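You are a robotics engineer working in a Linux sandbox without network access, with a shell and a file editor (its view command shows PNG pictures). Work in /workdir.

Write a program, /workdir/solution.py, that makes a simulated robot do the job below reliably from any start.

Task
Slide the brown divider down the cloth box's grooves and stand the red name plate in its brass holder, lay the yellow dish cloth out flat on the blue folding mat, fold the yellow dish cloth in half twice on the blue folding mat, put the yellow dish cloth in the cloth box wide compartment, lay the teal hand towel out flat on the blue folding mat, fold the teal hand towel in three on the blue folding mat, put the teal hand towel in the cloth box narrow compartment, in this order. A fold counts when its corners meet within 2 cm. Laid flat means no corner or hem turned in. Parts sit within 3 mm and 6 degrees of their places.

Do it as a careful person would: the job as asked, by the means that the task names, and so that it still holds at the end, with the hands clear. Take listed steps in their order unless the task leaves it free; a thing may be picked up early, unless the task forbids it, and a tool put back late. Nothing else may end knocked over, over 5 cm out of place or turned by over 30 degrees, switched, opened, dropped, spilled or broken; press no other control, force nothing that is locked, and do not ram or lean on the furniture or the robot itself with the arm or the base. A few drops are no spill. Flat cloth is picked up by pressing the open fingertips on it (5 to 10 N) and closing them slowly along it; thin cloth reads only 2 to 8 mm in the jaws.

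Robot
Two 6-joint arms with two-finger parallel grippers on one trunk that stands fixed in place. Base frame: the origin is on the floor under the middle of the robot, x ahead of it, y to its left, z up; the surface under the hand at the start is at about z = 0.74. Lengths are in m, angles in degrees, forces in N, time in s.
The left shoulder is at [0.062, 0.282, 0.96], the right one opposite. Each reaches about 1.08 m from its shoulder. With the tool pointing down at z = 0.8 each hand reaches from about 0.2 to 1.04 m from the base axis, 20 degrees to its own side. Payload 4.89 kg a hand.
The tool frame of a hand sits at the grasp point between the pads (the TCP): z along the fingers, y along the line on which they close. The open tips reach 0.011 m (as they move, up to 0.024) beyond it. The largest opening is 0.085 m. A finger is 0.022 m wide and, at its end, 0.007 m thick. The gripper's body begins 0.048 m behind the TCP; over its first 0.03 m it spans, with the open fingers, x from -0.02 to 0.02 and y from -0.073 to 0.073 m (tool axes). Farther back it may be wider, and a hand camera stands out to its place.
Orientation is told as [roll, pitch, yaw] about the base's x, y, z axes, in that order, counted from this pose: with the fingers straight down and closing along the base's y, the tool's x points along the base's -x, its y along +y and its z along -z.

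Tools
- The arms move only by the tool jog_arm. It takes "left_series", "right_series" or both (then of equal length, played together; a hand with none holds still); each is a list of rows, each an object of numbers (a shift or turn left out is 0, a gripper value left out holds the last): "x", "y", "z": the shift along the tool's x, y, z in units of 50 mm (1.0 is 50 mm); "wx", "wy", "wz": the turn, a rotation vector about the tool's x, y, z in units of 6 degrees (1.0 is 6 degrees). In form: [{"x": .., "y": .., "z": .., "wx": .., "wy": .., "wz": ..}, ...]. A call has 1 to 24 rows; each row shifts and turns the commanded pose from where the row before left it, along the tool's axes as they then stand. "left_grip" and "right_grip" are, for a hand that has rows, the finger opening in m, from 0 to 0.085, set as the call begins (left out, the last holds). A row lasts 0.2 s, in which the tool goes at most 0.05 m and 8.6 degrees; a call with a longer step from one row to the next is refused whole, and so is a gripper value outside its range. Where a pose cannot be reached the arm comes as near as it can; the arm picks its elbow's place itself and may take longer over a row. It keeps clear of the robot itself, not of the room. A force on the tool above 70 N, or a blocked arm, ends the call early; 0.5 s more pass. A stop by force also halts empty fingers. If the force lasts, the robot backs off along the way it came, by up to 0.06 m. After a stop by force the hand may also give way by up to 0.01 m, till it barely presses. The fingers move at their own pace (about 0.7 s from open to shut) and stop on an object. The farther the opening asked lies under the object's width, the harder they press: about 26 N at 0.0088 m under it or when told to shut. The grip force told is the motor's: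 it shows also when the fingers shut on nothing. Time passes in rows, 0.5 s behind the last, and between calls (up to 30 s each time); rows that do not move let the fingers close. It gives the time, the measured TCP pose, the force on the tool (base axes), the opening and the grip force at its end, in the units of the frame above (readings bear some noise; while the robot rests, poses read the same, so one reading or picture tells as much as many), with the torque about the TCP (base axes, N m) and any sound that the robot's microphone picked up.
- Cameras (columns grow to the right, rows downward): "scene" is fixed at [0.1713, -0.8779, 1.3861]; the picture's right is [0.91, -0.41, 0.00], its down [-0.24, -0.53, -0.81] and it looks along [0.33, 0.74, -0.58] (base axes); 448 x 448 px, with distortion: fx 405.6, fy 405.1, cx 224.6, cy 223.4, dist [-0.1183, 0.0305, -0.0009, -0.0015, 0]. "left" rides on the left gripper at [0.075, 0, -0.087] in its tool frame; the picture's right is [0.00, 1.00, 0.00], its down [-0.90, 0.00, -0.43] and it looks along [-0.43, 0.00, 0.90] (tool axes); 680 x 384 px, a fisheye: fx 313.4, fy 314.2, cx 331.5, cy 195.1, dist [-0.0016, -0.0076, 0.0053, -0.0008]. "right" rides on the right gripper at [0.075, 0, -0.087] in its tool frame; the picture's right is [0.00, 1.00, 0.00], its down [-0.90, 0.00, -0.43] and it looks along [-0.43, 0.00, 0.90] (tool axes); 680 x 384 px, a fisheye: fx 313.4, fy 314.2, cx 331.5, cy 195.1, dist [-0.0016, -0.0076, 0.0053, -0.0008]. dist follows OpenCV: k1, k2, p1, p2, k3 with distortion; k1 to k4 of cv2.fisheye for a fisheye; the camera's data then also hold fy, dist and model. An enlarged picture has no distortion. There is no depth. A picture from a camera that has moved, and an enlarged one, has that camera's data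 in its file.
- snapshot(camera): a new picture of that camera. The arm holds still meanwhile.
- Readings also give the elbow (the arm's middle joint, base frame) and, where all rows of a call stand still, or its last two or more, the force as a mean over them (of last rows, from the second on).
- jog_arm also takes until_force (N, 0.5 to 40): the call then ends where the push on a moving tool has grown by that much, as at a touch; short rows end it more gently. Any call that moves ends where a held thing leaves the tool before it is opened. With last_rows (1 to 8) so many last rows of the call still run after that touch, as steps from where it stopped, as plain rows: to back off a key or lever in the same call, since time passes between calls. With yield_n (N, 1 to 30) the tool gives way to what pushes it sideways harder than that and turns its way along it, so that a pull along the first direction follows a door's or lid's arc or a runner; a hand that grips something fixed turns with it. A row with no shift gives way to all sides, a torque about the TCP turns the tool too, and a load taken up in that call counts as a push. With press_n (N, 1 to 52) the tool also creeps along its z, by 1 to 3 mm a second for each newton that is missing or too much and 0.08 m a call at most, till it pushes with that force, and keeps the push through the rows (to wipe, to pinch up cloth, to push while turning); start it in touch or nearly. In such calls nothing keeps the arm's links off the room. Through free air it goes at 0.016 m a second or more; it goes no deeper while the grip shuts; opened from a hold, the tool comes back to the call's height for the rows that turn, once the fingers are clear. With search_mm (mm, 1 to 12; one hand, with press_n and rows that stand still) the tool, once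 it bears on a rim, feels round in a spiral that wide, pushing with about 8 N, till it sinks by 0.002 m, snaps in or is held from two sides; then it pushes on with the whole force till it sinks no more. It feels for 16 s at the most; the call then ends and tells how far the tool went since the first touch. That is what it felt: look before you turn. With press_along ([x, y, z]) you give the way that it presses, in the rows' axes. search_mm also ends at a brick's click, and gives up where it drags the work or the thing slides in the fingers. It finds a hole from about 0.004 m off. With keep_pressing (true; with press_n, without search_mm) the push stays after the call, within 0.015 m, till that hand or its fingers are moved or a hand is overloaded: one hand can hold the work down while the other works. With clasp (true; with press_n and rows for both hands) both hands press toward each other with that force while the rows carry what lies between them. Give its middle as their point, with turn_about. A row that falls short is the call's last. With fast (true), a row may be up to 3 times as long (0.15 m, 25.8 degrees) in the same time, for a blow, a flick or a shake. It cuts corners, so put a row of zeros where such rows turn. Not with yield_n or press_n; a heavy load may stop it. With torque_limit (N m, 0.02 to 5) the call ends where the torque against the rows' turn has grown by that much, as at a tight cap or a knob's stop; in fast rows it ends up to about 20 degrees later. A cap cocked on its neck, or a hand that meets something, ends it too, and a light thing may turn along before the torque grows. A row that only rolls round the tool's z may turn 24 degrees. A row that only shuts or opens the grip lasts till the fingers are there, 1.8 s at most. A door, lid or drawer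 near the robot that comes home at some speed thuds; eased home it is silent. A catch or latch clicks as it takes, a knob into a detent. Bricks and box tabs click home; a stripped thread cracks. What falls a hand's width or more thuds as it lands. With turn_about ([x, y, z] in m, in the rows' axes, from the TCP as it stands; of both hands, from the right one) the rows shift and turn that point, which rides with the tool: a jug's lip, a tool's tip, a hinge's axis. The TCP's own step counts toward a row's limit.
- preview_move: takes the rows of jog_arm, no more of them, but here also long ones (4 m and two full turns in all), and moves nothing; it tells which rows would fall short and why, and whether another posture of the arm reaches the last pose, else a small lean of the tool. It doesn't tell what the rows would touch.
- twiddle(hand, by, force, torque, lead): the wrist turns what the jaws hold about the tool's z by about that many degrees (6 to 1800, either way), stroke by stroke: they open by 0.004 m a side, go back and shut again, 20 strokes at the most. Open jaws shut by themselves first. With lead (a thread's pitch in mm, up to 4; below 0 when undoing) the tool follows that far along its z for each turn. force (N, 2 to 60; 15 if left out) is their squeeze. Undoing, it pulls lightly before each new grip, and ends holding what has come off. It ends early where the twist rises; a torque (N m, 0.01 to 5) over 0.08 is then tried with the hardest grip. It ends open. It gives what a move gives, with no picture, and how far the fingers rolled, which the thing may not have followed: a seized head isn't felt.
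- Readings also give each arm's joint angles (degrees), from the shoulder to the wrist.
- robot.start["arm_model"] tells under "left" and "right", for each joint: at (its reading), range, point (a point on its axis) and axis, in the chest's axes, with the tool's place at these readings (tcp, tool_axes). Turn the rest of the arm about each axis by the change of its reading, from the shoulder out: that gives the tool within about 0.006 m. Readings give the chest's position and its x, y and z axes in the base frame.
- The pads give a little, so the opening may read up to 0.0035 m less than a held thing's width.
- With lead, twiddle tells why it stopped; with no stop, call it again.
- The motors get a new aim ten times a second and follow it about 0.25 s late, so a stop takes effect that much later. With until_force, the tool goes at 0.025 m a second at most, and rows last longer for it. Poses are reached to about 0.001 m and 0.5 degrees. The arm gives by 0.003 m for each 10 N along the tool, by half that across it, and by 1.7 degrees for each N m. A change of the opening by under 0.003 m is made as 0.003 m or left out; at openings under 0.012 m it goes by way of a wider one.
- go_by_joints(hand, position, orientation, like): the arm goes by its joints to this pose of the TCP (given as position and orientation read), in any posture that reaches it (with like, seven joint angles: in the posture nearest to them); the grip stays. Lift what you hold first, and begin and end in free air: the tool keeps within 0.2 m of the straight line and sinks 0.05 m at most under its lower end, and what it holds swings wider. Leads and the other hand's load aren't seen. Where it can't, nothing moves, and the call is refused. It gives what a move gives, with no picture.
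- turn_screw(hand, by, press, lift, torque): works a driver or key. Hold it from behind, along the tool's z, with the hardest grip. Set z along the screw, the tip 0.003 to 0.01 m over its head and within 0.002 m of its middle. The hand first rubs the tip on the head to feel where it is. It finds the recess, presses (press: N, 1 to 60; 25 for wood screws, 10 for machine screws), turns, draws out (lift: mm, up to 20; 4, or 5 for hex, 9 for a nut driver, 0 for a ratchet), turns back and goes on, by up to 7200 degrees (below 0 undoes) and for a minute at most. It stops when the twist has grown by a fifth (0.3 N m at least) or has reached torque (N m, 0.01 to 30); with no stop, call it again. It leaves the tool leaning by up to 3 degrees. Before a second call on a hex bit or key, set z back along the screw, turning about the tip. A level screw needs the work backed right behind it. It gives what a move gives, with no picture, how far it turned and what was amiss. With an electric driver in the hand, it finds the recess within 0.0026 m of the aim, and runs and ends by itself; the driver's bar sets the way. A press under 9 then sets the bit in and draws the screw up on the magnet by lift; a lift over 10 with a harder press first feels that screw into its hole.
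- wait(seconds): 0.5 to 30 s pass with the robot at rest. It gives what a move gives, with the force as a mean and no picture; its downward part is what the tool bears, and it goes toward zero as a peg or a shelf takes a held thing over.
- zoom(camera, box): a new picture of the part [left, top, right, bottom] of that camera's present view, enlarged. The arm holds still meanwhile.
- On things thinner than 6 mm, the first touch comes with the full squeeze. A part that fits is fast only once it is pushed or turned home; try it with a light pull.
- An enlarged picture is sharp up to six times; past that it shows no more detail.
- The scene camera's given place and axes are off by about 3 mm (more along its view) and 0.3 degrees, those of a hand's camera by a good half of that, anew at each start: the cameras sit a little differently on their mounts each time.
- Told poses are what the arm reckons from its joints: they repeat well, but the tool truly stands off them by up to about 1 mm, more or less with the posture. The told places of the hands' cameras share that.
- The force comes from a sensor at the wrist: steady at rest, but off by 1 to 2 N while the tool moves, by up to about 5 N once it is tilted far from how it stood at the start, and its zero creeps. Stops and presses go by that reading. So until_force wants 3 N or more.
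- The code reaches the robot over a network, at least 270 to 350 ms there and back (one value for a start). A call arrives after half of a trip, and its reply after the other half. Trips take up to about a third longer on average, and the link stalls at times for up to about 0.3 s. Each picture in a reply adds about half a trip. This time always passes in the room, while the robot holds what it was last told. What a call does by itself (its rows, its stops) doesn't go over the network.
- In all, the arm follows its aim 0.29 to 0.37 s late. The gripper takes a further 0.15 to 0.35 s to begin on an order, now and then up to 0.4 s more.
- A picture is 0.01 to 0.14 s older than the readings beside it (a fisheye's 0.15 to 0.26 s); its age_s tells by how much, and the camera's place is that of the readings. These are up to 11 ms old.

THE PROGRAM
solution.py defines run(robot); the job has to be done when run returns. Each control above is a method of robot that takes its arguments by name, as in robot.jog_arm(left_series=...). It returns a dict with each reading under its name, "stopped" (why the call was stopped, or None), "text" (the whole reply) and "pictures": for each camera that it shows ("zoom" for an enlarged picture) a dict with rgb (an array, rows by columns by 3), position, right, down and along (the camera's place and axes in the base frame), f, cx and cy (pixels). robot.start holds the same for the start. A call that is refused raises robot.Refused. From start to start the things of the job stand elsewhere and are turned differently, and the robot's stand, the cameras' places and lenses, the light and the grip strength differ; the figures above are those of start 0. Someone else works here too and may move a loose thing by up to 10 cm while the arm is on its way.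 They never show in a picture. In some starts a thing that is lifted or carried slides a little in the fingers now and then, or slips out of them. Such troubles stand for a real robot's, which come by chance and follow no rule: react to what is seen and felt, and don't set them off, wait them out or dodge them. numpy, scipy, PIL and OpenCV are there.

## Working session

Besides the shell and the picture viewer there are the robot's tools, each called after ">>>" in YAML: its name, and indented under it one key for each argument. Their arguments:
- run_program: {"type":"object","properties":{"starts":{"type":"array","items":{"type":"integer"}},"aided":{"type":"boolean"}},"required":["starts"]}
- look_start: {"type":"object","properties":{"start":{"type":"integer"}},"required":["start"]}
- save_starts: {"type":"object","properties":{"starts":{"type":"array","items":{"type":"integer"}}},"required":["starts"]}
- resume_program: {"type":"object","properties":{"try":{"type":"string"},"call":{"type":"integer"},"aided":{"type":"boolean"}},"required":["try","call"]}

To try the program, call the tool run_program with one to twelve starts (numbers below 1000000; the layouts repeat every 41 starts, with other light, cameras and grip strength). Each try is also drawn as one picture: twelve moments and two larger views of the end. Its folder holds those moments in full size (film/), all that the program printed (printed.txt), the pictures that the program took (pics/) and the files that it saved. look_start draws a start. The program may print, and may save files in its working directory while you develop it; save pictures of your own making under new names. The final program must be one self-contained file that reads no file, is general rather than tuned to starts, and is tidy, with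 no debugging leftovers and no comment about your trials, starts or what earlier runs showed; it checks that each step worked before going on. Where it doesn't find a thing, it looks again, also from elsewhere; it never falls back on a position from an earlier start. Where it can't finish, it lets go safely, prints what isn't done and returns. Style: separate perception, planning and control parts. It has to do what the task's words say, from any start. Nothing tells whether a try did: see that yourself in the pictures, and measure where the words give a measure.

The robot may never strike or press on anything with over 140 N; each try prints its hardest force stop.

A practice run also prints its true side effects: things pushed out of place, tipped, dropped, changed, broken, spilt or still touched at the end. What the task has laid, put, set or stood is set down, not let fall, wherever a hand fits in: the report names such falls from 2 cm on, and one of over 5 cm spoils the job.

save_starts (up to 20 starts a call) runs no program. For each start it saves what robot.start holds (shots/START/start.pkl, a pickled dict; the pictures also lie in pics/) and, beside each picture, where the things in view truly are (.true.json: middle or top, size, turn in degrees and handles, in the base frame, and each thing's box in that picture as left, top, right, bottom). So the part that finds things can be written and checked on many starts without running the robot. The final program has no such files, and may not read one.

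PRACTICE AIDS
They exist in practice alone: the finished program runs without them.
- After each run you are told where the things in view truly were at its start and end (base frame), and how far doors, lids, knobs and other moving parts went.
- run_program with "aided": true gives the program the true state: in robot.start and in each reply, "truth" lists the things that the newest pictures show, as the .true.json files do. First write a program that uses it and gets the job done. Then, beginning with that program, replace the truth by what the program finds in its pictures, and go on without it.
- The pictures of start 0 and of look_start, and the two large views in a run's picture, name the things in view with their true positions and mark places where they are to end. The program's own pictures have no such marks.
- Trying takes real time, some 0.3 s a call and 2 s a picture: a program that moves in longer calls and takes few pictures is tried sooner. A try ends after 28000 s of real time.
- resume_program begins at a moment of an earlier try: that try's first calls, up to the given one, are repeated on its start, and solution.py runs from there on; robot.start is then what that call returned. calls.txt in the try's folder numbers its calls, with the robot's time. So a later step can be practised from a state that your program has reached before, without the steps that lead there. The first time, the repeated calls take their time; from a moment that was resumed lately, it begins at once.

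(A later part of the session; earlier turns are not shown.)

```bash
cd /workdir && ls && wc -l src/*.py dev/*.py && cat dev/_keys.py && cat dev/t17.py
```

```text
__pycache__
dev
pics
runs
shots
solution.py
src
start0
   155 src/00_head.py
   104 src/10_camera.py
    29 src/12_mat.py
   213 src/16_cloth.py
   176 src/20_plan_arm.py
   287 src/26_plan_cloth.py
   131 src/30_control.py
   100 src/32_cloth_hands.py
   113 src/42_job_cloth.py
     1 dev/_keys.py
    55 dev/base.py
    16 dev/big.py
    20 dev/cam.py
    30 dev/common.py
    21 dev/e1.py
    30 dev/e2.py
    17 dev/e3.py
    26 dev/e4.py
    36 dev/hook.py
    13 dev/jl.py
     3 dev/keys.py
    38 dev/lab.py
  1308 dev/lib.py
     4 dev/log.py
    40 dev/looks.py
    17 dev/looks2.py
    14 dev/mont.py
    23 dev/pinches.py
    29 dev/rec.py
    14 dev/rect.py
    43 dev/t10.py
    32 dev/t11.py
    11 dev/t12.py
     6 dev/t13.py
    15 dev/t14.py
    16 dev/t15.py
    32 dev/t16.py
    47 dev/t17.py
    33 dev/t2.py
    25 dev/t3.py
    37 dev/t4.py
    38 dev/t5.py
    41 dev/t6.py
    25 dev/t7.py
    17 dev/t8.py
    26 dev/t9.py
   111 dev/t_flat.py
    13 dev/tab.py
  3631 total
KEYS={5776: 0, 5510: 1, 5928: 2, 5314: 3, 7025: 4, 5273: 5, 5806: 6, 5869: 7, 5843: 8, 5282: 9, 5936: 10, 5162: 11}
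def collect(rig,mat,box):
    out={'cal':[],'mat':(mat.centre,mat.size,mat.yaw)}
    def rec(p,h): return dict(p.data,truth=rig.readings.get('truth'),tcp=rig.pose(h).tcp,axes=rig.pose(h).axes,hand=h,cast=rig.cast[h])
    for x,z,yaws in ((-0.06,0.95,(-90,0,90)),(-0.12,0.84,(90,0,-90))):
        for yaw in yaws:
            rig.move({h:Pose(at_height(mat.world([x,0.17*SIDE[h]]),z),float(yaw)) for h in HANDS})
            out['cal']+=[rec(rig.snapshot(h),h) for h in HANDS]
    def shot(name,eye,target,pts,yaw=0.0):
        rig.travel({'right':within_reach('right',viewpoint(np.array(eye),np.array(target),yaw))})
        out[name]=rec(rig.close_up('right',pts),'right')
    t=at_height(box.centre,0.776)
    shot('box',t+[-0.06,0,0.47],t-[0.01,0,0],at_height(box.corners(0.03),0.776))
    t=at_height(box.world([0.1635,0]),0.776)
    shot('holder',t+[-0.02,0,0.2],t,at_height(Rect(t[:2],np.array([.06,.1]),0.0).corners(),0.776))
    t=at_height(mat.world([0.26,-0.07]),0.78)
    shot('rest',t+[-0.17,0,0.27],t,at_height(Rect(t[:2],np.array([.26,.48]),0.0).corners(),0.77))
    pickle.dump(out,open('rigid.pkl','wb'))
@guarded
def run(robot):
    rig,mat,box=setup(robot)
    collect(rig,mat,box)
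    key=KEYS.get(round(robot.start['left_position'][0]*1e4),0)
    cloth=DISH_CLOTH if key%2==0 else HAND_TOWEL
    J=begin(rig,mat,cloth);H=J.hands
    try: J.flatten()
    except StepFailed as e: print('FAILED',e)
    if J.shape.area<0.9*cloth.side**2: return
    H.second_try=False
    near=lambda: J.look(Rect(J.site.centre,np.array([.3,.3]),0.0).corners(0.02))
    if cloth is DISH_CLOTH:
        sheet=Sheet(J.shape.outline);note('fold1')
        p,t,w=halving(sheet,sheet.side_facing([0,1]),1,J.site);hs=J.handle(p,t);hs and H.release(hs,0.03*w);near()
        sheet=Sheet(J.shape.outline);note('fold2')
        p,t,w=flipping(sheet,sheet.side_facing([-1,0]));hs=J.handle(p,t,0.1);hs and H.turn_out(hs,w,MAT_Z+0.007);near()
        comp=Rect(box.world([0.06,0]),np.array([.179,.284]),0.0)
        sheet=Sheet(J.shape.outline);note('stow')
        p,t,w=stowing(sheet,sheet.side_facing([-1,0]),4,comp)
    else:
        sheet=Sheet(J.shape.outline);note('pleat')
        p,t,w=pleating(sheet,sheet.side_facing([1,0]));hs=J.handle(p,t,0.1);hs and H.release(hs,0.035*w);near()
        comp=Rect(box.world([-0.0935,0]),np.array([.113,.284]),0.0)
        sheet=Sheet(J.shape.outline);note('stow')
        p,t,w=stowing_crosswise(sheet,sheet.side_facing([1,0]),(0.0,) if key%4==1 else (-0.08,0.08),comp)
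    hs=J.handle(p,t,0.1);hs and rig.hold(hs,grip=0.035)
    J.look(comp.corners(0.02),BOX_FLOOR_Z);note('dab')
    J.stroke(H.iron,[stroke_track(tr[-1].tip[:2]+0.005*w,tr[-1].tip[:2]+0.006*w,BOX_FLOOR_Z+0.008) for tr in t])
    J.look(comp.corners(0.02),BOX_FLOOR_Z)
```

```bash
cd /workdir && cat src/00_head.py src/10_camera.py src/12_mat.py
```

```text
"""Fit the cloth box with its divider and name plate, then flatten, fold and stow two cloths.

Parts: geometry, perception (pictures -> things), planning (things -> poses),
control (poses -> robot calls) and the job, which looks, acts and checks.
Lengths are in metres, angles in degrees, all in the base frame.
"""
from dataclasses import dataclass, field, replace
from itertools import combinations, product

import cv2
import numpy as np
from scipy import ndimage
from scipy.optimize import least_squares, minimize
from scipy.spatial.transform import Rotation

HANDS = ("left", "right")
SIDE = {"left": 1.0, "right": -1.0}
OTHER = {"left": "right", "right": "left"}

TABLE_Z = 0.740
MAT_Z = TABLE_Z + 0.002
BOX_FLOOR_Z = TABLE_Z + 0.006
TIP_REACH = 0.024                     # shut fingertips beyond the TCP
FINGER_HALF_WIDTH = 0.011
WIDE_OPEN = 0.085
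CAMERA_MOUNT = np.array([0.075, 0.0, -0.087])
CAMERA_TILT = 25.5
CAMERA_CLEAR_ROWS = 232               # picture rows that the fingers never cover


class StepFailed(Exception):
    """A step of the job could not be finished."""


# =============================================================================
# Geometry
# =============================================================================

TOOL_DOWN = np.diag([-1.0, 1.0, -1.0])


def unit(v):
    v = np.asarray(v, float)
    return v / max(np.linalg.norm(v), 1e-9)


def distance(a, b):
    return float(np.linalg.norm(np.subtract(a, b)))


def direction(degrees):
    return np.array([np.cos(np.radians(degrees)), np.sin(np.radians(degrees))])


def bearing(v):
    return float(np.degrees(np.arctan2(v[1], v[0])))


def left_of(v):
    return np.array([-v[1], v[0]])


def wrap(angle, around=0.0, period=360.0):
    return (angle - around + period / 2) % period + around - period / 2


def at_height(xy, z):
    xy = np.asarray(xy, float)[..., :2]
    return np.concatenate([xy, np.full(xy.shape[:-1] + (1,), z)], axis=-1)


def ramp(value, zero, one):
    """0 at `zero`, 1 at `one`, linear in between."""
    return float(np.clip((value - zero) / (one - zero), 0.0, 1.0))


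def crossing(first, second):
    """Where two lines, each a point and a direction, meet."""
    normals = np.array([left_of(first[1]), left_of(second[1])])
    return np.linalg.lstsq(normals, [normals[0] @ first[0], normals[1] @ second[0]], rcond=None)[0]


def leaning(lean):
    """The rotation that tips the vertical toward the level vector `lean` (degrees)."""
    return cv2.Rodrigues(np.radians([-lean[1], lean[0], 0.0]))[0]


@dataclass
class Pose:
    """A hand's pose: where its shut fingertips are, where its camera faces, how its wrist leans."""
    tip: np.ndarray
    yaw: float
    lean: np.ndarray = field(default_factory=lambda: np.zeros(2))
    opening: float = 0.0

    @classmethod
    def from_tool(cls, tcp, axes):
        up = -axes[:, 2]
        lean = unit(up[:2]) * np.degrees(np.arccos(np.clip(up[2], -1, 1)))
        upright = leaning(lean).T @ axes @ TOOL_DOWN
        return cls(tcp + TIP_REACH * axes[:, 2], bearing(upright[:, 0]), lean)

    @property
    def axes(self):
        return leaning(self.lean) @ cv2.Rodrigues(np.radians([0.0, 0.0, self.yaw]))[0] @ TOOL_DOWN

    @property
    def tcp(self):
        return self.tip - TIP_REACH * self.axes[:, 2]

    def shifted(self, xy=(0.0, 0.0), z=0.0):
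        return replace(self, tip=self.tip + [xy[0], xy[1], z])

    def at(self, z):
        return replace(self, tip=at_height(self.tip, z))

    def toward(self, other, share):
        return Pose(self.tip + share * (other.tip - self.tip),
                    self.yaw + share * (other.yaw - self.yaw),
                    self.lean + share * (other.lean - self.lean), other.opening)


@dataclass
class Rect:
    """A level rectangle; size[0] runs along `yaw`."""
    centre: np.ndarray
    size: np.ndarray
    yaw: float

    @classmethod
    def around(cls, points):
        """The smallest rectangle round the points, its first axis nearest to the base's x."""
        centre, size, angle = cv2.minAreaRect(np.float32(points))
        yaw = wrap(angle, period=90.0)
        swapped = round((angle - yaw) / 90.0) % 2
        return cls(np.array(centre), np.array(size[::-1] if swapped else size), yaw)

    @property
    def axes(self):
        return np.array([direction(self.yaw), direction(self.yaw + 90.0)])

    def world(self, local):
        return self.centre + np.asarray(local, float) @ self.axes

    def local(self, world):
        return (np.asarray(world, float)[..., :2] - self.centre) @ self.axes.T

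    def corners(self, margin=0.0):
        """Counter-clockwise, from the near right one."""
        return self.world(np.array([[-1, -1], [1, -1], [1, 1], [-1, 1]]) * (self.size / 2 + margin))

    def overhang(self, points):
        """How far each point lies outside (negative: inside)."""
        return np.max(np.abs(self.local(points)) - self.size / 2, axis=-1)


# =============================================================================
# Perception: cameras and colours
# =============================================================================

MAT_CHROMA = np.array([-0.18, 0.35])  # log(R/G), log(B/G) under neutral light


class Picture:
    """A hand camera's picture with its calibration and the colour cast to take off it."""

    def __init__(self, data, cast=(0.0, 0.0)):
        self.data = data
        self.position = np.asarray(data["position"], float)
        self.axes = np.array([data["right"], data["down"], data["along"]], float)
        self.focal = np.array([data["f"], data.get("fy", data["f"])])
        self.middle = np.array([data["cx"], data["cy"]])
        self.fisheye = data.get("model") == "fisheye"
        gain = np.exp([-cast[0], 0.0, -cast[1]])
        self.rgb = ((np.asarray(data["rgb"]) + 2.0) * gain).astype(np.float32)

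    def project(self, points):
        seen = (np.asarray(points, float) - self.position) @ self.axes.T
        if self.fisheye:
            radius = np.hypot(seen[..., 0], seen[..., 1]) + 1e-12
            angle = np.arctan2(radius, seen[..., 2])
            scale = angle * np.polyval([*self.data["dist"][::-1], 1.0], angle ** 2) / radius
        else:
            scale = 1.0 / np.maximum(seen[..., 2], 1e-6)
        return self.middle + self.focal * seen[..., :2] * scale[..., None]

    def sample(self, points):
        """The colours at a 2-D array of points; zero where the picture does not show them."""
        pixels = self.project(points).astype(np.float32)
        return cv2.remap(self.rgb, pixels[..., 0], pixels[..., 1], cv2.INTER_LINEAR)


class Raster:
    """A metric grid on a level plane: rows along x, columns along y."""

    def __init__(self, points, step, margin=0.0):
        points = np.asarray(points, float)[:, :2]
        self.origin, self.step = points.min(axis=0) - margin, step
        self.shape = tuple(np.ceil((np.ptp(points, axis=0) + 2 * margin) / step).astype(int))
        self.xy = self.origin + step * np.stack(np.indices(self.shape), axis=-1)

    def view(self, picture, z):
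        return picture.sample(at_height(self.xy, z))

    def read(self, image, xy):
        cells = (np.asarray(xy, float) - self.origin) / self.step
        return ndimage.map_coordinates(np.float32(image), np.moveaxis(cells, -1, 0), order=1, mode="nearest")

    def disc(self, diameter):
        width = 2 * int(round(diameter / self.step / 2)) + 1
        return cv2.getStructuringElement(cv2.MORPH_ELLIPSE, (width, width))

    def blob(self, mask, thinnest, least_area):
        """The largest patch of the mask that is nowhere too thin, holes filled; or None."""
        mask = cv2.morphologyEx(np.uint8(mask), cv2.MORPH_OPEN, self.disc(thinnest))
        count, labels, stats, _ = cv2.connectedComponentsWithStats(mask)
        areas = stats[1:, cv2.CC_STAT_AREA] * self.step ** 2
        if count < 2 or areas.max() < least_area:
            return None
        return ndimage.binary_fill_holes(labels == 1 + areas.argmax())

    def outline(self, mask, spacing=0.001):
        """The mask's border, counter-clockwise in even steps."""
        borders, _ = cv2.findContours(np.uint8(mask), cv2.RETR_EXTERNAL, cv2.CHAIN_APPROX_NONE)
        ring = self.origin + self.step * max(borders, key=len)[:, 0, ::-1]
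        if cv2.contourArea(np.float32(ring), oriented=True) < 0:
            ring = ring[::-1]
        ring = ndimage.gaussian_filter1d(ring, 1.0, axis=0, mode="wrap")
        ring = np.vstack([ring, ring[:1]])
        run = np.r_[0.0, np.cumsum(np.linalg.norm(np.diff(ring, axis=0), axis=1))]
        marks = np.arange(0.0, run[-1], spacing)
        return np.column_stack([np.interp(marks, run, ring[:, k]) for k in (0, 1)])


def chroma(rgb, blur=1.0):
    """log(R/G) and log(B/G): colour without brightness."""
    logs = np.log((cv2.GaussianBlur(rgb, (0, 0), blur) if blur else rgb) + 0.5)
    return logs[..., 0] - logs[..., 1], logs[..., 2] - logs[..., 1]


def is_blue(red, blue):
    return (blue > 0.18) & (red < -0.03) & (red > -0.45)


def is_yellow(red, blue):
    return (blue < -0.42) & (red < 0.1 - 0.25 * blue)


def is_yellowish(red, blue):
    return (blue < -0.22) & (red < 0.15 - 0.25 * blue)


def is_teal(red, blue):
    return (red < -0.35) & (blue < 0.1)


def is_tealish(red, blue):
    return (red < -0.2 - 0.5 * np.maximum(blue, 0.0)) & (blue < 0.14)


# =============================================================================
# Perception: the mat
# =============================================================================

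TABLE_AREA = np.array([[0.2, -0.85], [1.15, 0.75]])


def find_mat(pictures):
    """The mat as a Rect, from the picture that shows most of it; or None."""
    raster = Raster(TABLE_AREA, 0.002)
    blobs = [raster.blob(is_blue(*chroma(raster.view(p, MAT_Z))), 0.008, 0.06) for p in pictures]
    blobs = [b for b in blobs if b is not None]
    if not blobs:
        return None
    blob = max(blobs, key=np.sum)
    mat = Rect.around(raster.xy[blob])
    return mat if blob.sum() * raster.step ** 2 > 0.85 * mat.size.prod() else None


def colour_cast(picture, mat):
    """What the camera adds to the chroma, told from the mat's blue."""
    raster = Raster(mat.corners(-0.03), 0.004)
    red, blue = chroma(raster.view(picture, MAT_Z))
    seen = is_blue(red, blue)
    if seen.sum() < 200:
        return np.zeros(2)
    return np.array([np.median(red[seen]), np.median(blue[seen])]) - MAT_CHROMA
```

```bash
cd /workdir && cat src/16_cloth.py src/20_plan_arm.py
```

```text
# =============================================================================
# Perception: cloth
# =============================================================================

@dataclass(frozen=True)
class Cloth:
    name: str
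    side: float
    sure_colour: object
    edge_colour: object


DISH_CLOTH = Cloth("yellow dish cloth", 0.284, is_yellow, is_yellowish)
HAND_TOWEL = Cloth("teal hand towel", 0.245, is_teal, is_tealish)


def cloth_mask(cloth, raster, image):
    """Where the cloth is in a top view; or None."""
    colours = chroma(image)
    sure = cv2.morphologyEx(np.uint8(cloth.sure_colour(*colours)), cv2.MORPH_CLOSE, raster.disc(0.003))
    core = raster.blob(sure, 0.008, 0.002)
    if core is None:
        return None
    near = cv2.dilate(np.uint8(core), raster.disc(0.014)) > 0
    return raster.blob(core | (near & cloth.edge_colour(*colours)), 0.0015, 0.002)


def weave(image, mask):
    """The cloth's fine pattern at even contrast, zero off the cloth."""
    inside = np.float32(cv2.erode(np.uint8(mask), np.ones((5, 5), np.uint8)))

    def smooth(values, sigma):
        return cv2.GaussianBlur(values * inside, (0, 0), sigma) / (cv2.GaussianBlur(inside, (0, 0), sigma) + 1e-4)

    shade = np.log(image.sum(axis=2) + 10.0)
    detail = smooth(shade, 0.9) - smooth(shade, 3.0)
    return inside * detail / np.sqrt(smooth(detail ** 2, 3.0) + 1e-7)


def height_map(raster, pictures, images, masks, z):
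    """The cloth's height over the plane z at each cell of the first view, by a plane sweep."""
    weaves = [weave(image, mask) for image, mask in zip(images, masks)]
    heights = np.arange(-0.006, 0.062, 0.001)
    eye = pictures[0].position
    agreement = []
    for height in heights:
        total, squares = weaves[0].copy(), weaves[0] ** 2
        for picture, pattern in zip(pictures[1:], weaves[1:]):
            other = picture.position
            shrink, grow = 1 - height / (eye[2] - z), 1 / (1 - height / (other[2] - z))
            corner = other[:2] + (eye[:2] + (raster.origin - eye[:2]) * shrink - other[:2]) * grow
            row, column = (corner - raster.origin) / raster.step
            warp = np.array([[shrink * grow, 0, column], [0, shrink * grow, row]])
            moved = cv2.warpAffine(pattern, warp, raster.shape[::-1], flags=cv2.INTER_CUBIC | cv2.WARP_INVERSE_MAP)
            total += moved
            squares += moved ** 2
        agreement.append(cv2.GaussianBlur(total ** 2 - squares, (0, 0), 0.003 / raster.step))
    best = cv2.medianBlur(np.uint8(np.argmax(agreement, axis=0)), 7)
    return np.where(masks[0], heights[best], 0.0)


@dataclass
class Vertex:
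    """A point where the cloth's outline turns outward."""
    index: int                # along the outline
    point: np.ndarray
    legs: tuple               # the outline's directions from it, ahead and back
    angle: float
    blunt: float              # how far the tip is rounded off
    height: float             # of the cloth just behind it
    bend: float               # how far its legs are from straight

    @property
    def inward(self):
        return unit(self.legs[0] + self.legs[1])

    @property
    def cornerness(self):
        """How much this looks like one of the cloth's own corners, lying free."""
        square = ramp(abs(self.angle - 90.0), 22.0, 8.0) * ramp(self.blunt, 0.004, 0.002)
        return square * (0.35 + 0.65 * ramp(self.height, 0.016, 0.007))


class ClothShape:
    """A cloth as it lies: outline, heights and the vertices of the outline."""

    def __init__(self, raster, mask, heights, eye, z):
        self.raster, self.mask, self.heights = raster, mask, heights
        self.seen = raster.outline(mask)
        ahead = np.roll(self.seen, -4, axis=0) - np.roll(self.seen, 4, axis=0)
        self.inward = left_of(ahead.T).T / np.linalg.norm(ahead, axis=1, keepdims=True).clip(1e-9)
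        rim = raster.read(heights, self.seen + 0.005 * self.inward)
        self.rim = ndimage.median_filter(rim, 11, mode="wrap")
        parallax = 1 - ndimage.gaussian_filter1d(self.rim.clip(0), 4, mode="wrap") / (eye[2] - z)
        self.outline = eye[:2] + (self.seen - eye[:2]) * parallax[:, None]
        self.area = cv2.contourArea(np.float32(self.outline))
        self.centre = raster.xy[mask].mean(axis=0)
        self.bounds = Rect.around(self.outline)
        self.turn = self._turning(10)
        peaks = (self.turn == ndimage.maximum_filter1d(self.turn, 25, mode="wrap")) & (self.turn > 28.0)
        self.vertices = [self._vertex(index) for index in np.flatnonzero(peaks)]

    def _turning(self, span):
        """Degrees by which the outline turns at each point, outward vertices positive."""
        before = self.seen - np.roll(self.seen, span, axis=0)
        after = np.roll(self.seen, -span, axis=0) - self.seen
        return np.degrees(np.arctan2(np.sum(left_of(before.T).T * after, axis=1), np.sum(before * after, axis=1)))

    def _vertex(self, index):
        legs, bend = [], 0.0
        for way in (1, -1):
            points = self.seen.take(index + way * np.arange(4, 24), axis=0, mode="wrap")
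            middle = points.mean(axis=0)
            along = unit(points[10:].mean(axis=0) - points[:10].mean(axis=0))
            bend = max(bend, np.abs((points - middle) @ left_of(along)).max())
            legs.append((middle, along))
        (_, ahead), (_, back) = legs
        apex = crossing(*legs)
        behind = self.mask & (np.linalg.norm(self.raster.xy - self.seen[index], axis=-1) < 0.03)
        return Vertex(index, self.outline[index], (ahead, back), abs(wrap(bearing(back) - bearing(ahead))),
                      float(np.linalg.norm(self.seen - apex, axis=1).min()),
                      float(np.percentile(self.heights[behind], 70)), bend)

    def edge_end(self, vertex, way):
        """Steps from a vertex to where the outline next kinks, in or out."""
        turn = self.turn.take(vertex.index + way * np.arange(len(self.seen) // 2), mode="wrap")
        kinks = np.flatnonzero((turn[15:] > 28.0) | (turn[15:] < -22.0)) + 15
        if not len(kinks):
            return len(turn)
        return int(kinks[0] + np.argmax(np.sign(turn[kinks[0]]) * turn[kinks[0]:kinks[0] + 14]))


class Sheet:
    """The four straight sides that best fit an outline. Side k runs from corner k to corner k + 1."""

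    def __init__(self, outline):
        self.outline = outline
        bounds = Rect.around(outline)
        self.corners = bounds.corners()
        for _ in range(2):
            lines = [self._line(side, 0.4 * bounds.size.min()) for side in range(4)]
            self.corners = np.array([crossing(lines[k - 1], lines[k]) for k in range(4)])
        self.centre = self.corners.mean(axis=0)
        self.lengths = np.linalg.norm(np.roll(self.corners, -1, axis=0) - self.corners, axis=1)

    def ends(self, side):
        return self.corners[side % 4], self.corners[(side + 1) % 4]

    def inward(self, side):
        start, end = self.ends(side)
        return left_of(unit(end - start))

    def side_facing(self, way):
        return min(range(4), key=lambda side: self.inward(side) @ way)

    def _line(self, side, band):
        start, end = self.ends(side)
        share = (self.outline - start) @ (end - start) / max(distance(start, end) ** 2, 1e-9)
        points = self.outline[(np.abs(share - 0.5) < 0.42) & ((self.outline - start) @ self.inward(side) < band)]
        if len(points) < 5:
            return start, end - start
        line = cv2.fitLine(np.float32(1000 * points), cv2.DIST_HUBER, 0, 0.01, 0.001).ravel()
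        return line[2:] / 1000.0, line[:2]

    def full_square(self, side):
        """The corners of the square of that size which holds the outline and runs along most of it."""
        def misfit(square):
            outside = square.overhang(self.outline[::4])
            return np.mean(np.log1p((outside / 0.0015) ** 2) + outside.clip(0) / 0.001)

        squares = [Rect(self.corners[k] + side / 2 * np.sign((self.centre - self.corners[k]) @ axes.T) @ axes,
                        np.array([side, side]), bearing(axes[0]))
                   for k in range(4) for axes in (np.array([self.inward(j), left_of(self.inward(j))]) for j in (k - 1, k))]
        best = min(squares, key=misfit)
        x, y, yaw = minimize(lambda p: misfit(Rect(best.centre + p[:2] / 200, best.size, best.yaw + p[2])), np.zeros(3),
                             method="Powell").x
        return Rect(best.centre + np.array([x, y]) / 200, best.size, best.yaw + yaw).corners()

    def missing(self, points):
        """How far each point lies outside the cloth."""
        border = np.float32(self.outline)
        return np.array([-cv2.pointPolygonTest(border, tuple(map(float, point)), True) for point in points])

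    @property
    def corner_dents(self):
        return self.missing(self.corners)

    @property
    def side_dents(self):
        return np.array([self.missing(np.linspace(*self.ends(side), 31)[3:-3]).max() for side in range(4)])


def measure_cloth(cloth, pictures, region, z):
    """The ClothShape in a region seen from several places; or None if a view lacks it."""
    coarse = Raster(region, 0.002)
    found = cloth_mask(cloth, coarse, coarse.view(pictures[0], z))
    if found is None:
        return None
    raster = Raster(coarse.xy[found], 0.0007, margin=0.025)
    images = [raster.view(picture, z) for picture in pictures]
    masks = [cloth_mask(cloth, raster, image) for image in images]
    if any(mask is None for mask in masks):
        return None
    return ClothShape(raster, masks[0], height_map(raster, pictures, images, masks, z), pictures[0].position, z)


def spot_cloth(cloth, picture, mat):
    """The rough outline of a cloth anywhere on the table; or None."""
    raster = Raster(mat.world([[-mat.size[0] / 2 - 0.01, -0.6], [0.42, 0.58]]), 0.002)
    mask = cloth_mask(cloth, raster, raster.view(picture, MAT_Z + 0.005))
    return None if mask is None else raster.outline(mask, 0.005)


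# =============================================================================
# Planning: reach, clearance and viewpoints
# =============================================================================

ARM_BASE = {"left": np.array([0.06, 0.42, 0.96]), "right": np.array([0.06, -0.42, 0.96])}
UPPER_ARM, FOREARM = 0.425, 0.392
WRIST_ACROSS, WRIST_AHEAD, WRIST_TO_TCP = 0.127, 0.100, 0.242
WRIST_RANGE, MOST_FIRST_LEAN = 168.0, 19.0
HAND_CLEARANCE, ROOM_CLEARANCE = 0.022, 0.003


def arm_plane(hand, pose):
    """The bearing of the arm's plane, and the distance and height of the forearm's end in it."""
    fingers = pose.axes[:, 2]
    wrist = pose.tip - (TIP_REACH + WRIST_TO_TCP) * fingers - ARM_BASE[hand]
    span = max(np.hypot(wrist[0], wrist[1]), 1.01 * WRIST_ACROSS)
    azimuth = bearing(wrist) + SIDE[hand] * np.degrees(np.arcsin(WRIST_ACROSS / span))
    ahead = unit([-fingers[2], fingers[:2] @ direction(azimuth)])
    return azimuth, np.array([np.sqrt(span ** 2 - WRIST_ACROSS ** 2), wrist[2]]) - WRIST_AHEAD * ahead


def spare_reach(hand, pose):
    """How much farther the arm could stretch at this pose."""
    return UPPER_ARM + FOREARM - np.linalg.norm(arm_plane(hand, pose)[1])


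def sideways(pose, way):
    """The part of a level vector along which the hand can lean with both fingertips staying level."""
    return direction(pose.yaw) * np.clip(2.0 * direction(pose.yaw) @ way, -1.0, 1.0)


def within_reach(hand, pose, spare=0.015, level=False):
    """The pose, leaning toward the shoulder as far as the arm needs."""
    home = unit((ARM_BASE[hand] - pose.tip)[:2])
    home = sideways(pose, home) if level else home
    for _ in range(50):
        if spare_reach(hand, pose) >= spare:
            break
        pose = replace(pose, lean=pose.lean + home)
    return pose


@dataclass
class Obstacle:
    footprint: Rect
    top: float


def hand_spheres(hand, pose):
    """Centres and radii of spheres that cover the fingers, gripper, camera, wrist and forearm."""
    half = pose.opening / 2
    parts = [(0, 0, z, 0.041) for z in (-0.095, -0.135, -0.175, -0.22, -0.262)] + [(0.081, 0, -0.1, 0.03)]
    for side in (1, -1):
        parts += [(0, side * (half + 0.002), 0.015, 0.009), (0, side * (half + 0.004), -0.004, 0.012),
                  (0, side * (half + 0.02), -0.027, 0.016), (0, side * (0.046 + 0.2 * half), -0.061, 0.019)]
    parts = np.array(parts)
    azimuth, end = arm_plane(hand, pose)
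    length = np.linalg.norm(end)
    along = (length ** 2 + UPPER_ARM ** 2 - FOREARM ** 2) / (2 * length)
    elbow = along * unit(end) + np.sqrt(max(UPPER_ARM ** 2 - along ** 2, 0.0)) * left_of(unit(end))
    elbow, end = (ARM_BASE[hand] + at_height(point[0] * direction(azimuth), point[1]) for point in (elbow, end))
    bend = end + at_height(WRIST_ACROSS * direction(azimuth - 90.0 * SIDE[hand]), 0.0)
    wrist = pose.tcp - WRIST_TO_TCP * pose.axes[:, 2]
    links = np.vstack([(wrist + bend) / 2, np.linspace(1.15 * bend - 0.15 * end, end, 3), np.linspace(end, elbow, 6)[1:]])
    return (np.vstack([pose.tcp + parts[:, :3] @ pose.axes.T, links]),
            np.r_[parts[:, 3], np.full(len(links) - 1, 0.043), 0.06])


def hand_gap(poses):
    """The free space between the two hands."""
    if len(poses) < 2:
        return np.inf
    (first, first_radii), (second, second_radii) = (hand_spheres(h, p) for h, p in poses.items())
    return np.min(np.linalg.norm(first[:, None] - second, axis=2) - first_radii[:, None] - second_radii)


def room_gap(hand, pose, obstacles):
    """The free space between a hand and the nearest obstacle."""
    centres, radii = hand_spheres(hand, pose)
    gap = np.inf
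    for obstacle in obstacles:
        outside = np.column_stack([np.abs(obstacle.footprint.local(centres)) - obstacle.footprint.size / 2,
                                   centres[:, 2] - obstacle.top])
        gap = min(gap, np.min(np.linalg.norm(outside.clip(0), axis=1) - radii))
    return gap


def ways_to_follow(hand, track, obstacles):
    """The track as the hand can follow it: with the camera on either side, where that is possible."""
    track = [within_reach(hand, pose, spare=0.008, level=k < 2) for k, pose in enumerate(track)]
    azimuths = [arm_plane(hand, pose)[0] for pose in track]
    if any(spare_reach(hand, pose) < 0.0 for pose in track):
        return []
    ways = [[replace(pose, yaw=pose.yaw + turn) for pose in track] for turn in np.arange(-540.0, 541.0, 180.0)]
    return [way for way in ways
            if all(abs(pose.yaw - azimuth) < WRIST_RANGE for pose, azimuth in zip(way, azimuths))
            and all(room_gap(hand, pose, obstacles) >= ROOM_CLEARANCE for pose in way)]


def assign_hands(tracks, parking, obstacles):
    """Give each of one or two tracks of poses a hand, the wrists leaning apart as far as they must.

    Returns the waypoints, each {hand: Pose} in the tracks' order; or None if the hands have no room.
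    """
    apart = [unit((first.tip - last.tip)[:2]) for first, last in zip(tracks[0], tracks[-1])]
    options = []
    for hands in (HANDS, HANDS[::-1]):
        if any(SIDE[hands[0]] * way[1] < -0.35 for way in apart):
            continue
        for lean in (0.0, 6.0, 12.0, 18.0) if len(tracks) == 2 else (0.0,):
            ways = [ways_to_follow(hand, [replace(p, lean=p.lean + lean * sideways(p, sign * a))
                                          for p, a in zip(track, apart)], obstacles)
                    for hand, track, sign in zip(hands, tracks, (1, -1))]
            for choice in product(*ways):
                path = [dict(zip(hands, poses)) for poses in zip(*choice)]
                gap = min(hand_gap({**parking, **poses}) for poses in path)
                tilts = [[distance(p.lean, q.lean) for p, q in zip(way, track)] for way, track in zip(choice, tracks)]
                turn = sum(abs(way[0].yaw) for way in choice)
                if gap >= HAND_CLEARANCE and max(tilt[0] for tilt in tilts) <= MOST_FIRST_LEAN:
                    options.append((sum(3 * tilt[0] + max(tilt) for tilt in tilts) - 100 * min(gap, 0.06) - gap + turn / 200, path))
            if options and options[-1][0] < 4 * lean:
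                break
    return min(options, key=lambda option: option[0])[1] if options else None


def route(starts, goals, clear, obstacles):
    """Waypoints from starts to goals, the fingertips above `clear` and the hands apart on the way."""
    def raised(poses, aside=(0.0, 0.0)):
        poses = {hand: pose.at(max(pose.tip[2], clear)) for hand, pose in poses.items()}
        for hand, way in zip(HANDS, aside):
            if way:
                poses[hand] = replace(poses[hand].shifted((0.0, SIDE[hand] * way)), lean=np.zeros(2))
        return {hand: within_reach(hand, pose, spare=0.004) for hand, pose in poses.items()}

    def margin(poses):
        return min(hand_gap(poses) - HAND_CLEARANCE, *(room_gap(h, p, obstacles) - 0.01 for h, p in poses.items()))

    enough = min(0.005, margin(raised(starts)) - 0.003, margin(raised(goals)) - 0.003)
    options = []
    for aside in ((0.0, 0.0), (0.04, 0.04), (0.0, 0.12), (0.09, 0.09), (0.0, 0.24), (0.15, 0.15), (-0.06, 0.1)):
        stages = [raised(starts), raised(starts, aside), raised(goals, aside), raised(goals)]
        least = min(margin({hand: first[hand].toward(second[hand], share) for hand in HANDS})
                    for first, second, count in zip(stages, stages[1:], (3, 12, 3))
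                    for share in np.linspace(0, 1, count))
        options.append((least, stages + [goals]))
        if least >= enough:
            break
    return max(options, key=lambda option: option[0])[1]


def viewpoint(eye, target, yaw=0.0):
    """The pose that puts the camera at `eye`, the target's row amid those clear of the fingers."""
    ahead = direction(yaw)
    sight = np.degrees(np.arctan2((target - eye)[:2] @ ahead, eye[2] - target[2]))
    pose = Pose(np.zeros(3), yaw, ahead * (CAMERA_TILT - 14.5 - sight))
    return replace(pose, tip=eye + pose.axes @ ([0.0, 0.0, TIP_REACH] - CAMERA_MOUNT))


def stereo_viewpoints(hand, region, z):
    """Three camera places over a region, not in one line, as near to overhead as the arm reaches."""
    target = at_height((region.min(axis=0) + region.max(axis=0)) / 2, z)
    height = float(np.clip(1.32 * np.ptp(region[:, 0]), 0.27, 0.54))
    eye = target + [0.0, 0.0, height]
    offsets = 0.2 * height * np.array([[0, 0, 0], [-0.3, SIDE[hand], 0], [-1, 0.1 * SIDE[hand], 0]])
    home = at_height(unit((ARM_BASE[hand] - eye)[:2]), 0.0)
    for _ in range(60):
        if spare_reach(hand, viewpoint(eye, target)) >= 0.015:
            break
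        eye = eye + 0.01 * home
    return [viewpoint(eye + offset, target) for offset in offsets]


def parking_pose(hand, mat):
    return Pose(at_height(mat.world([-0.2, 0.3 * SIDE[hand]]), TABLE_Z + 0.26), 0.0)
```

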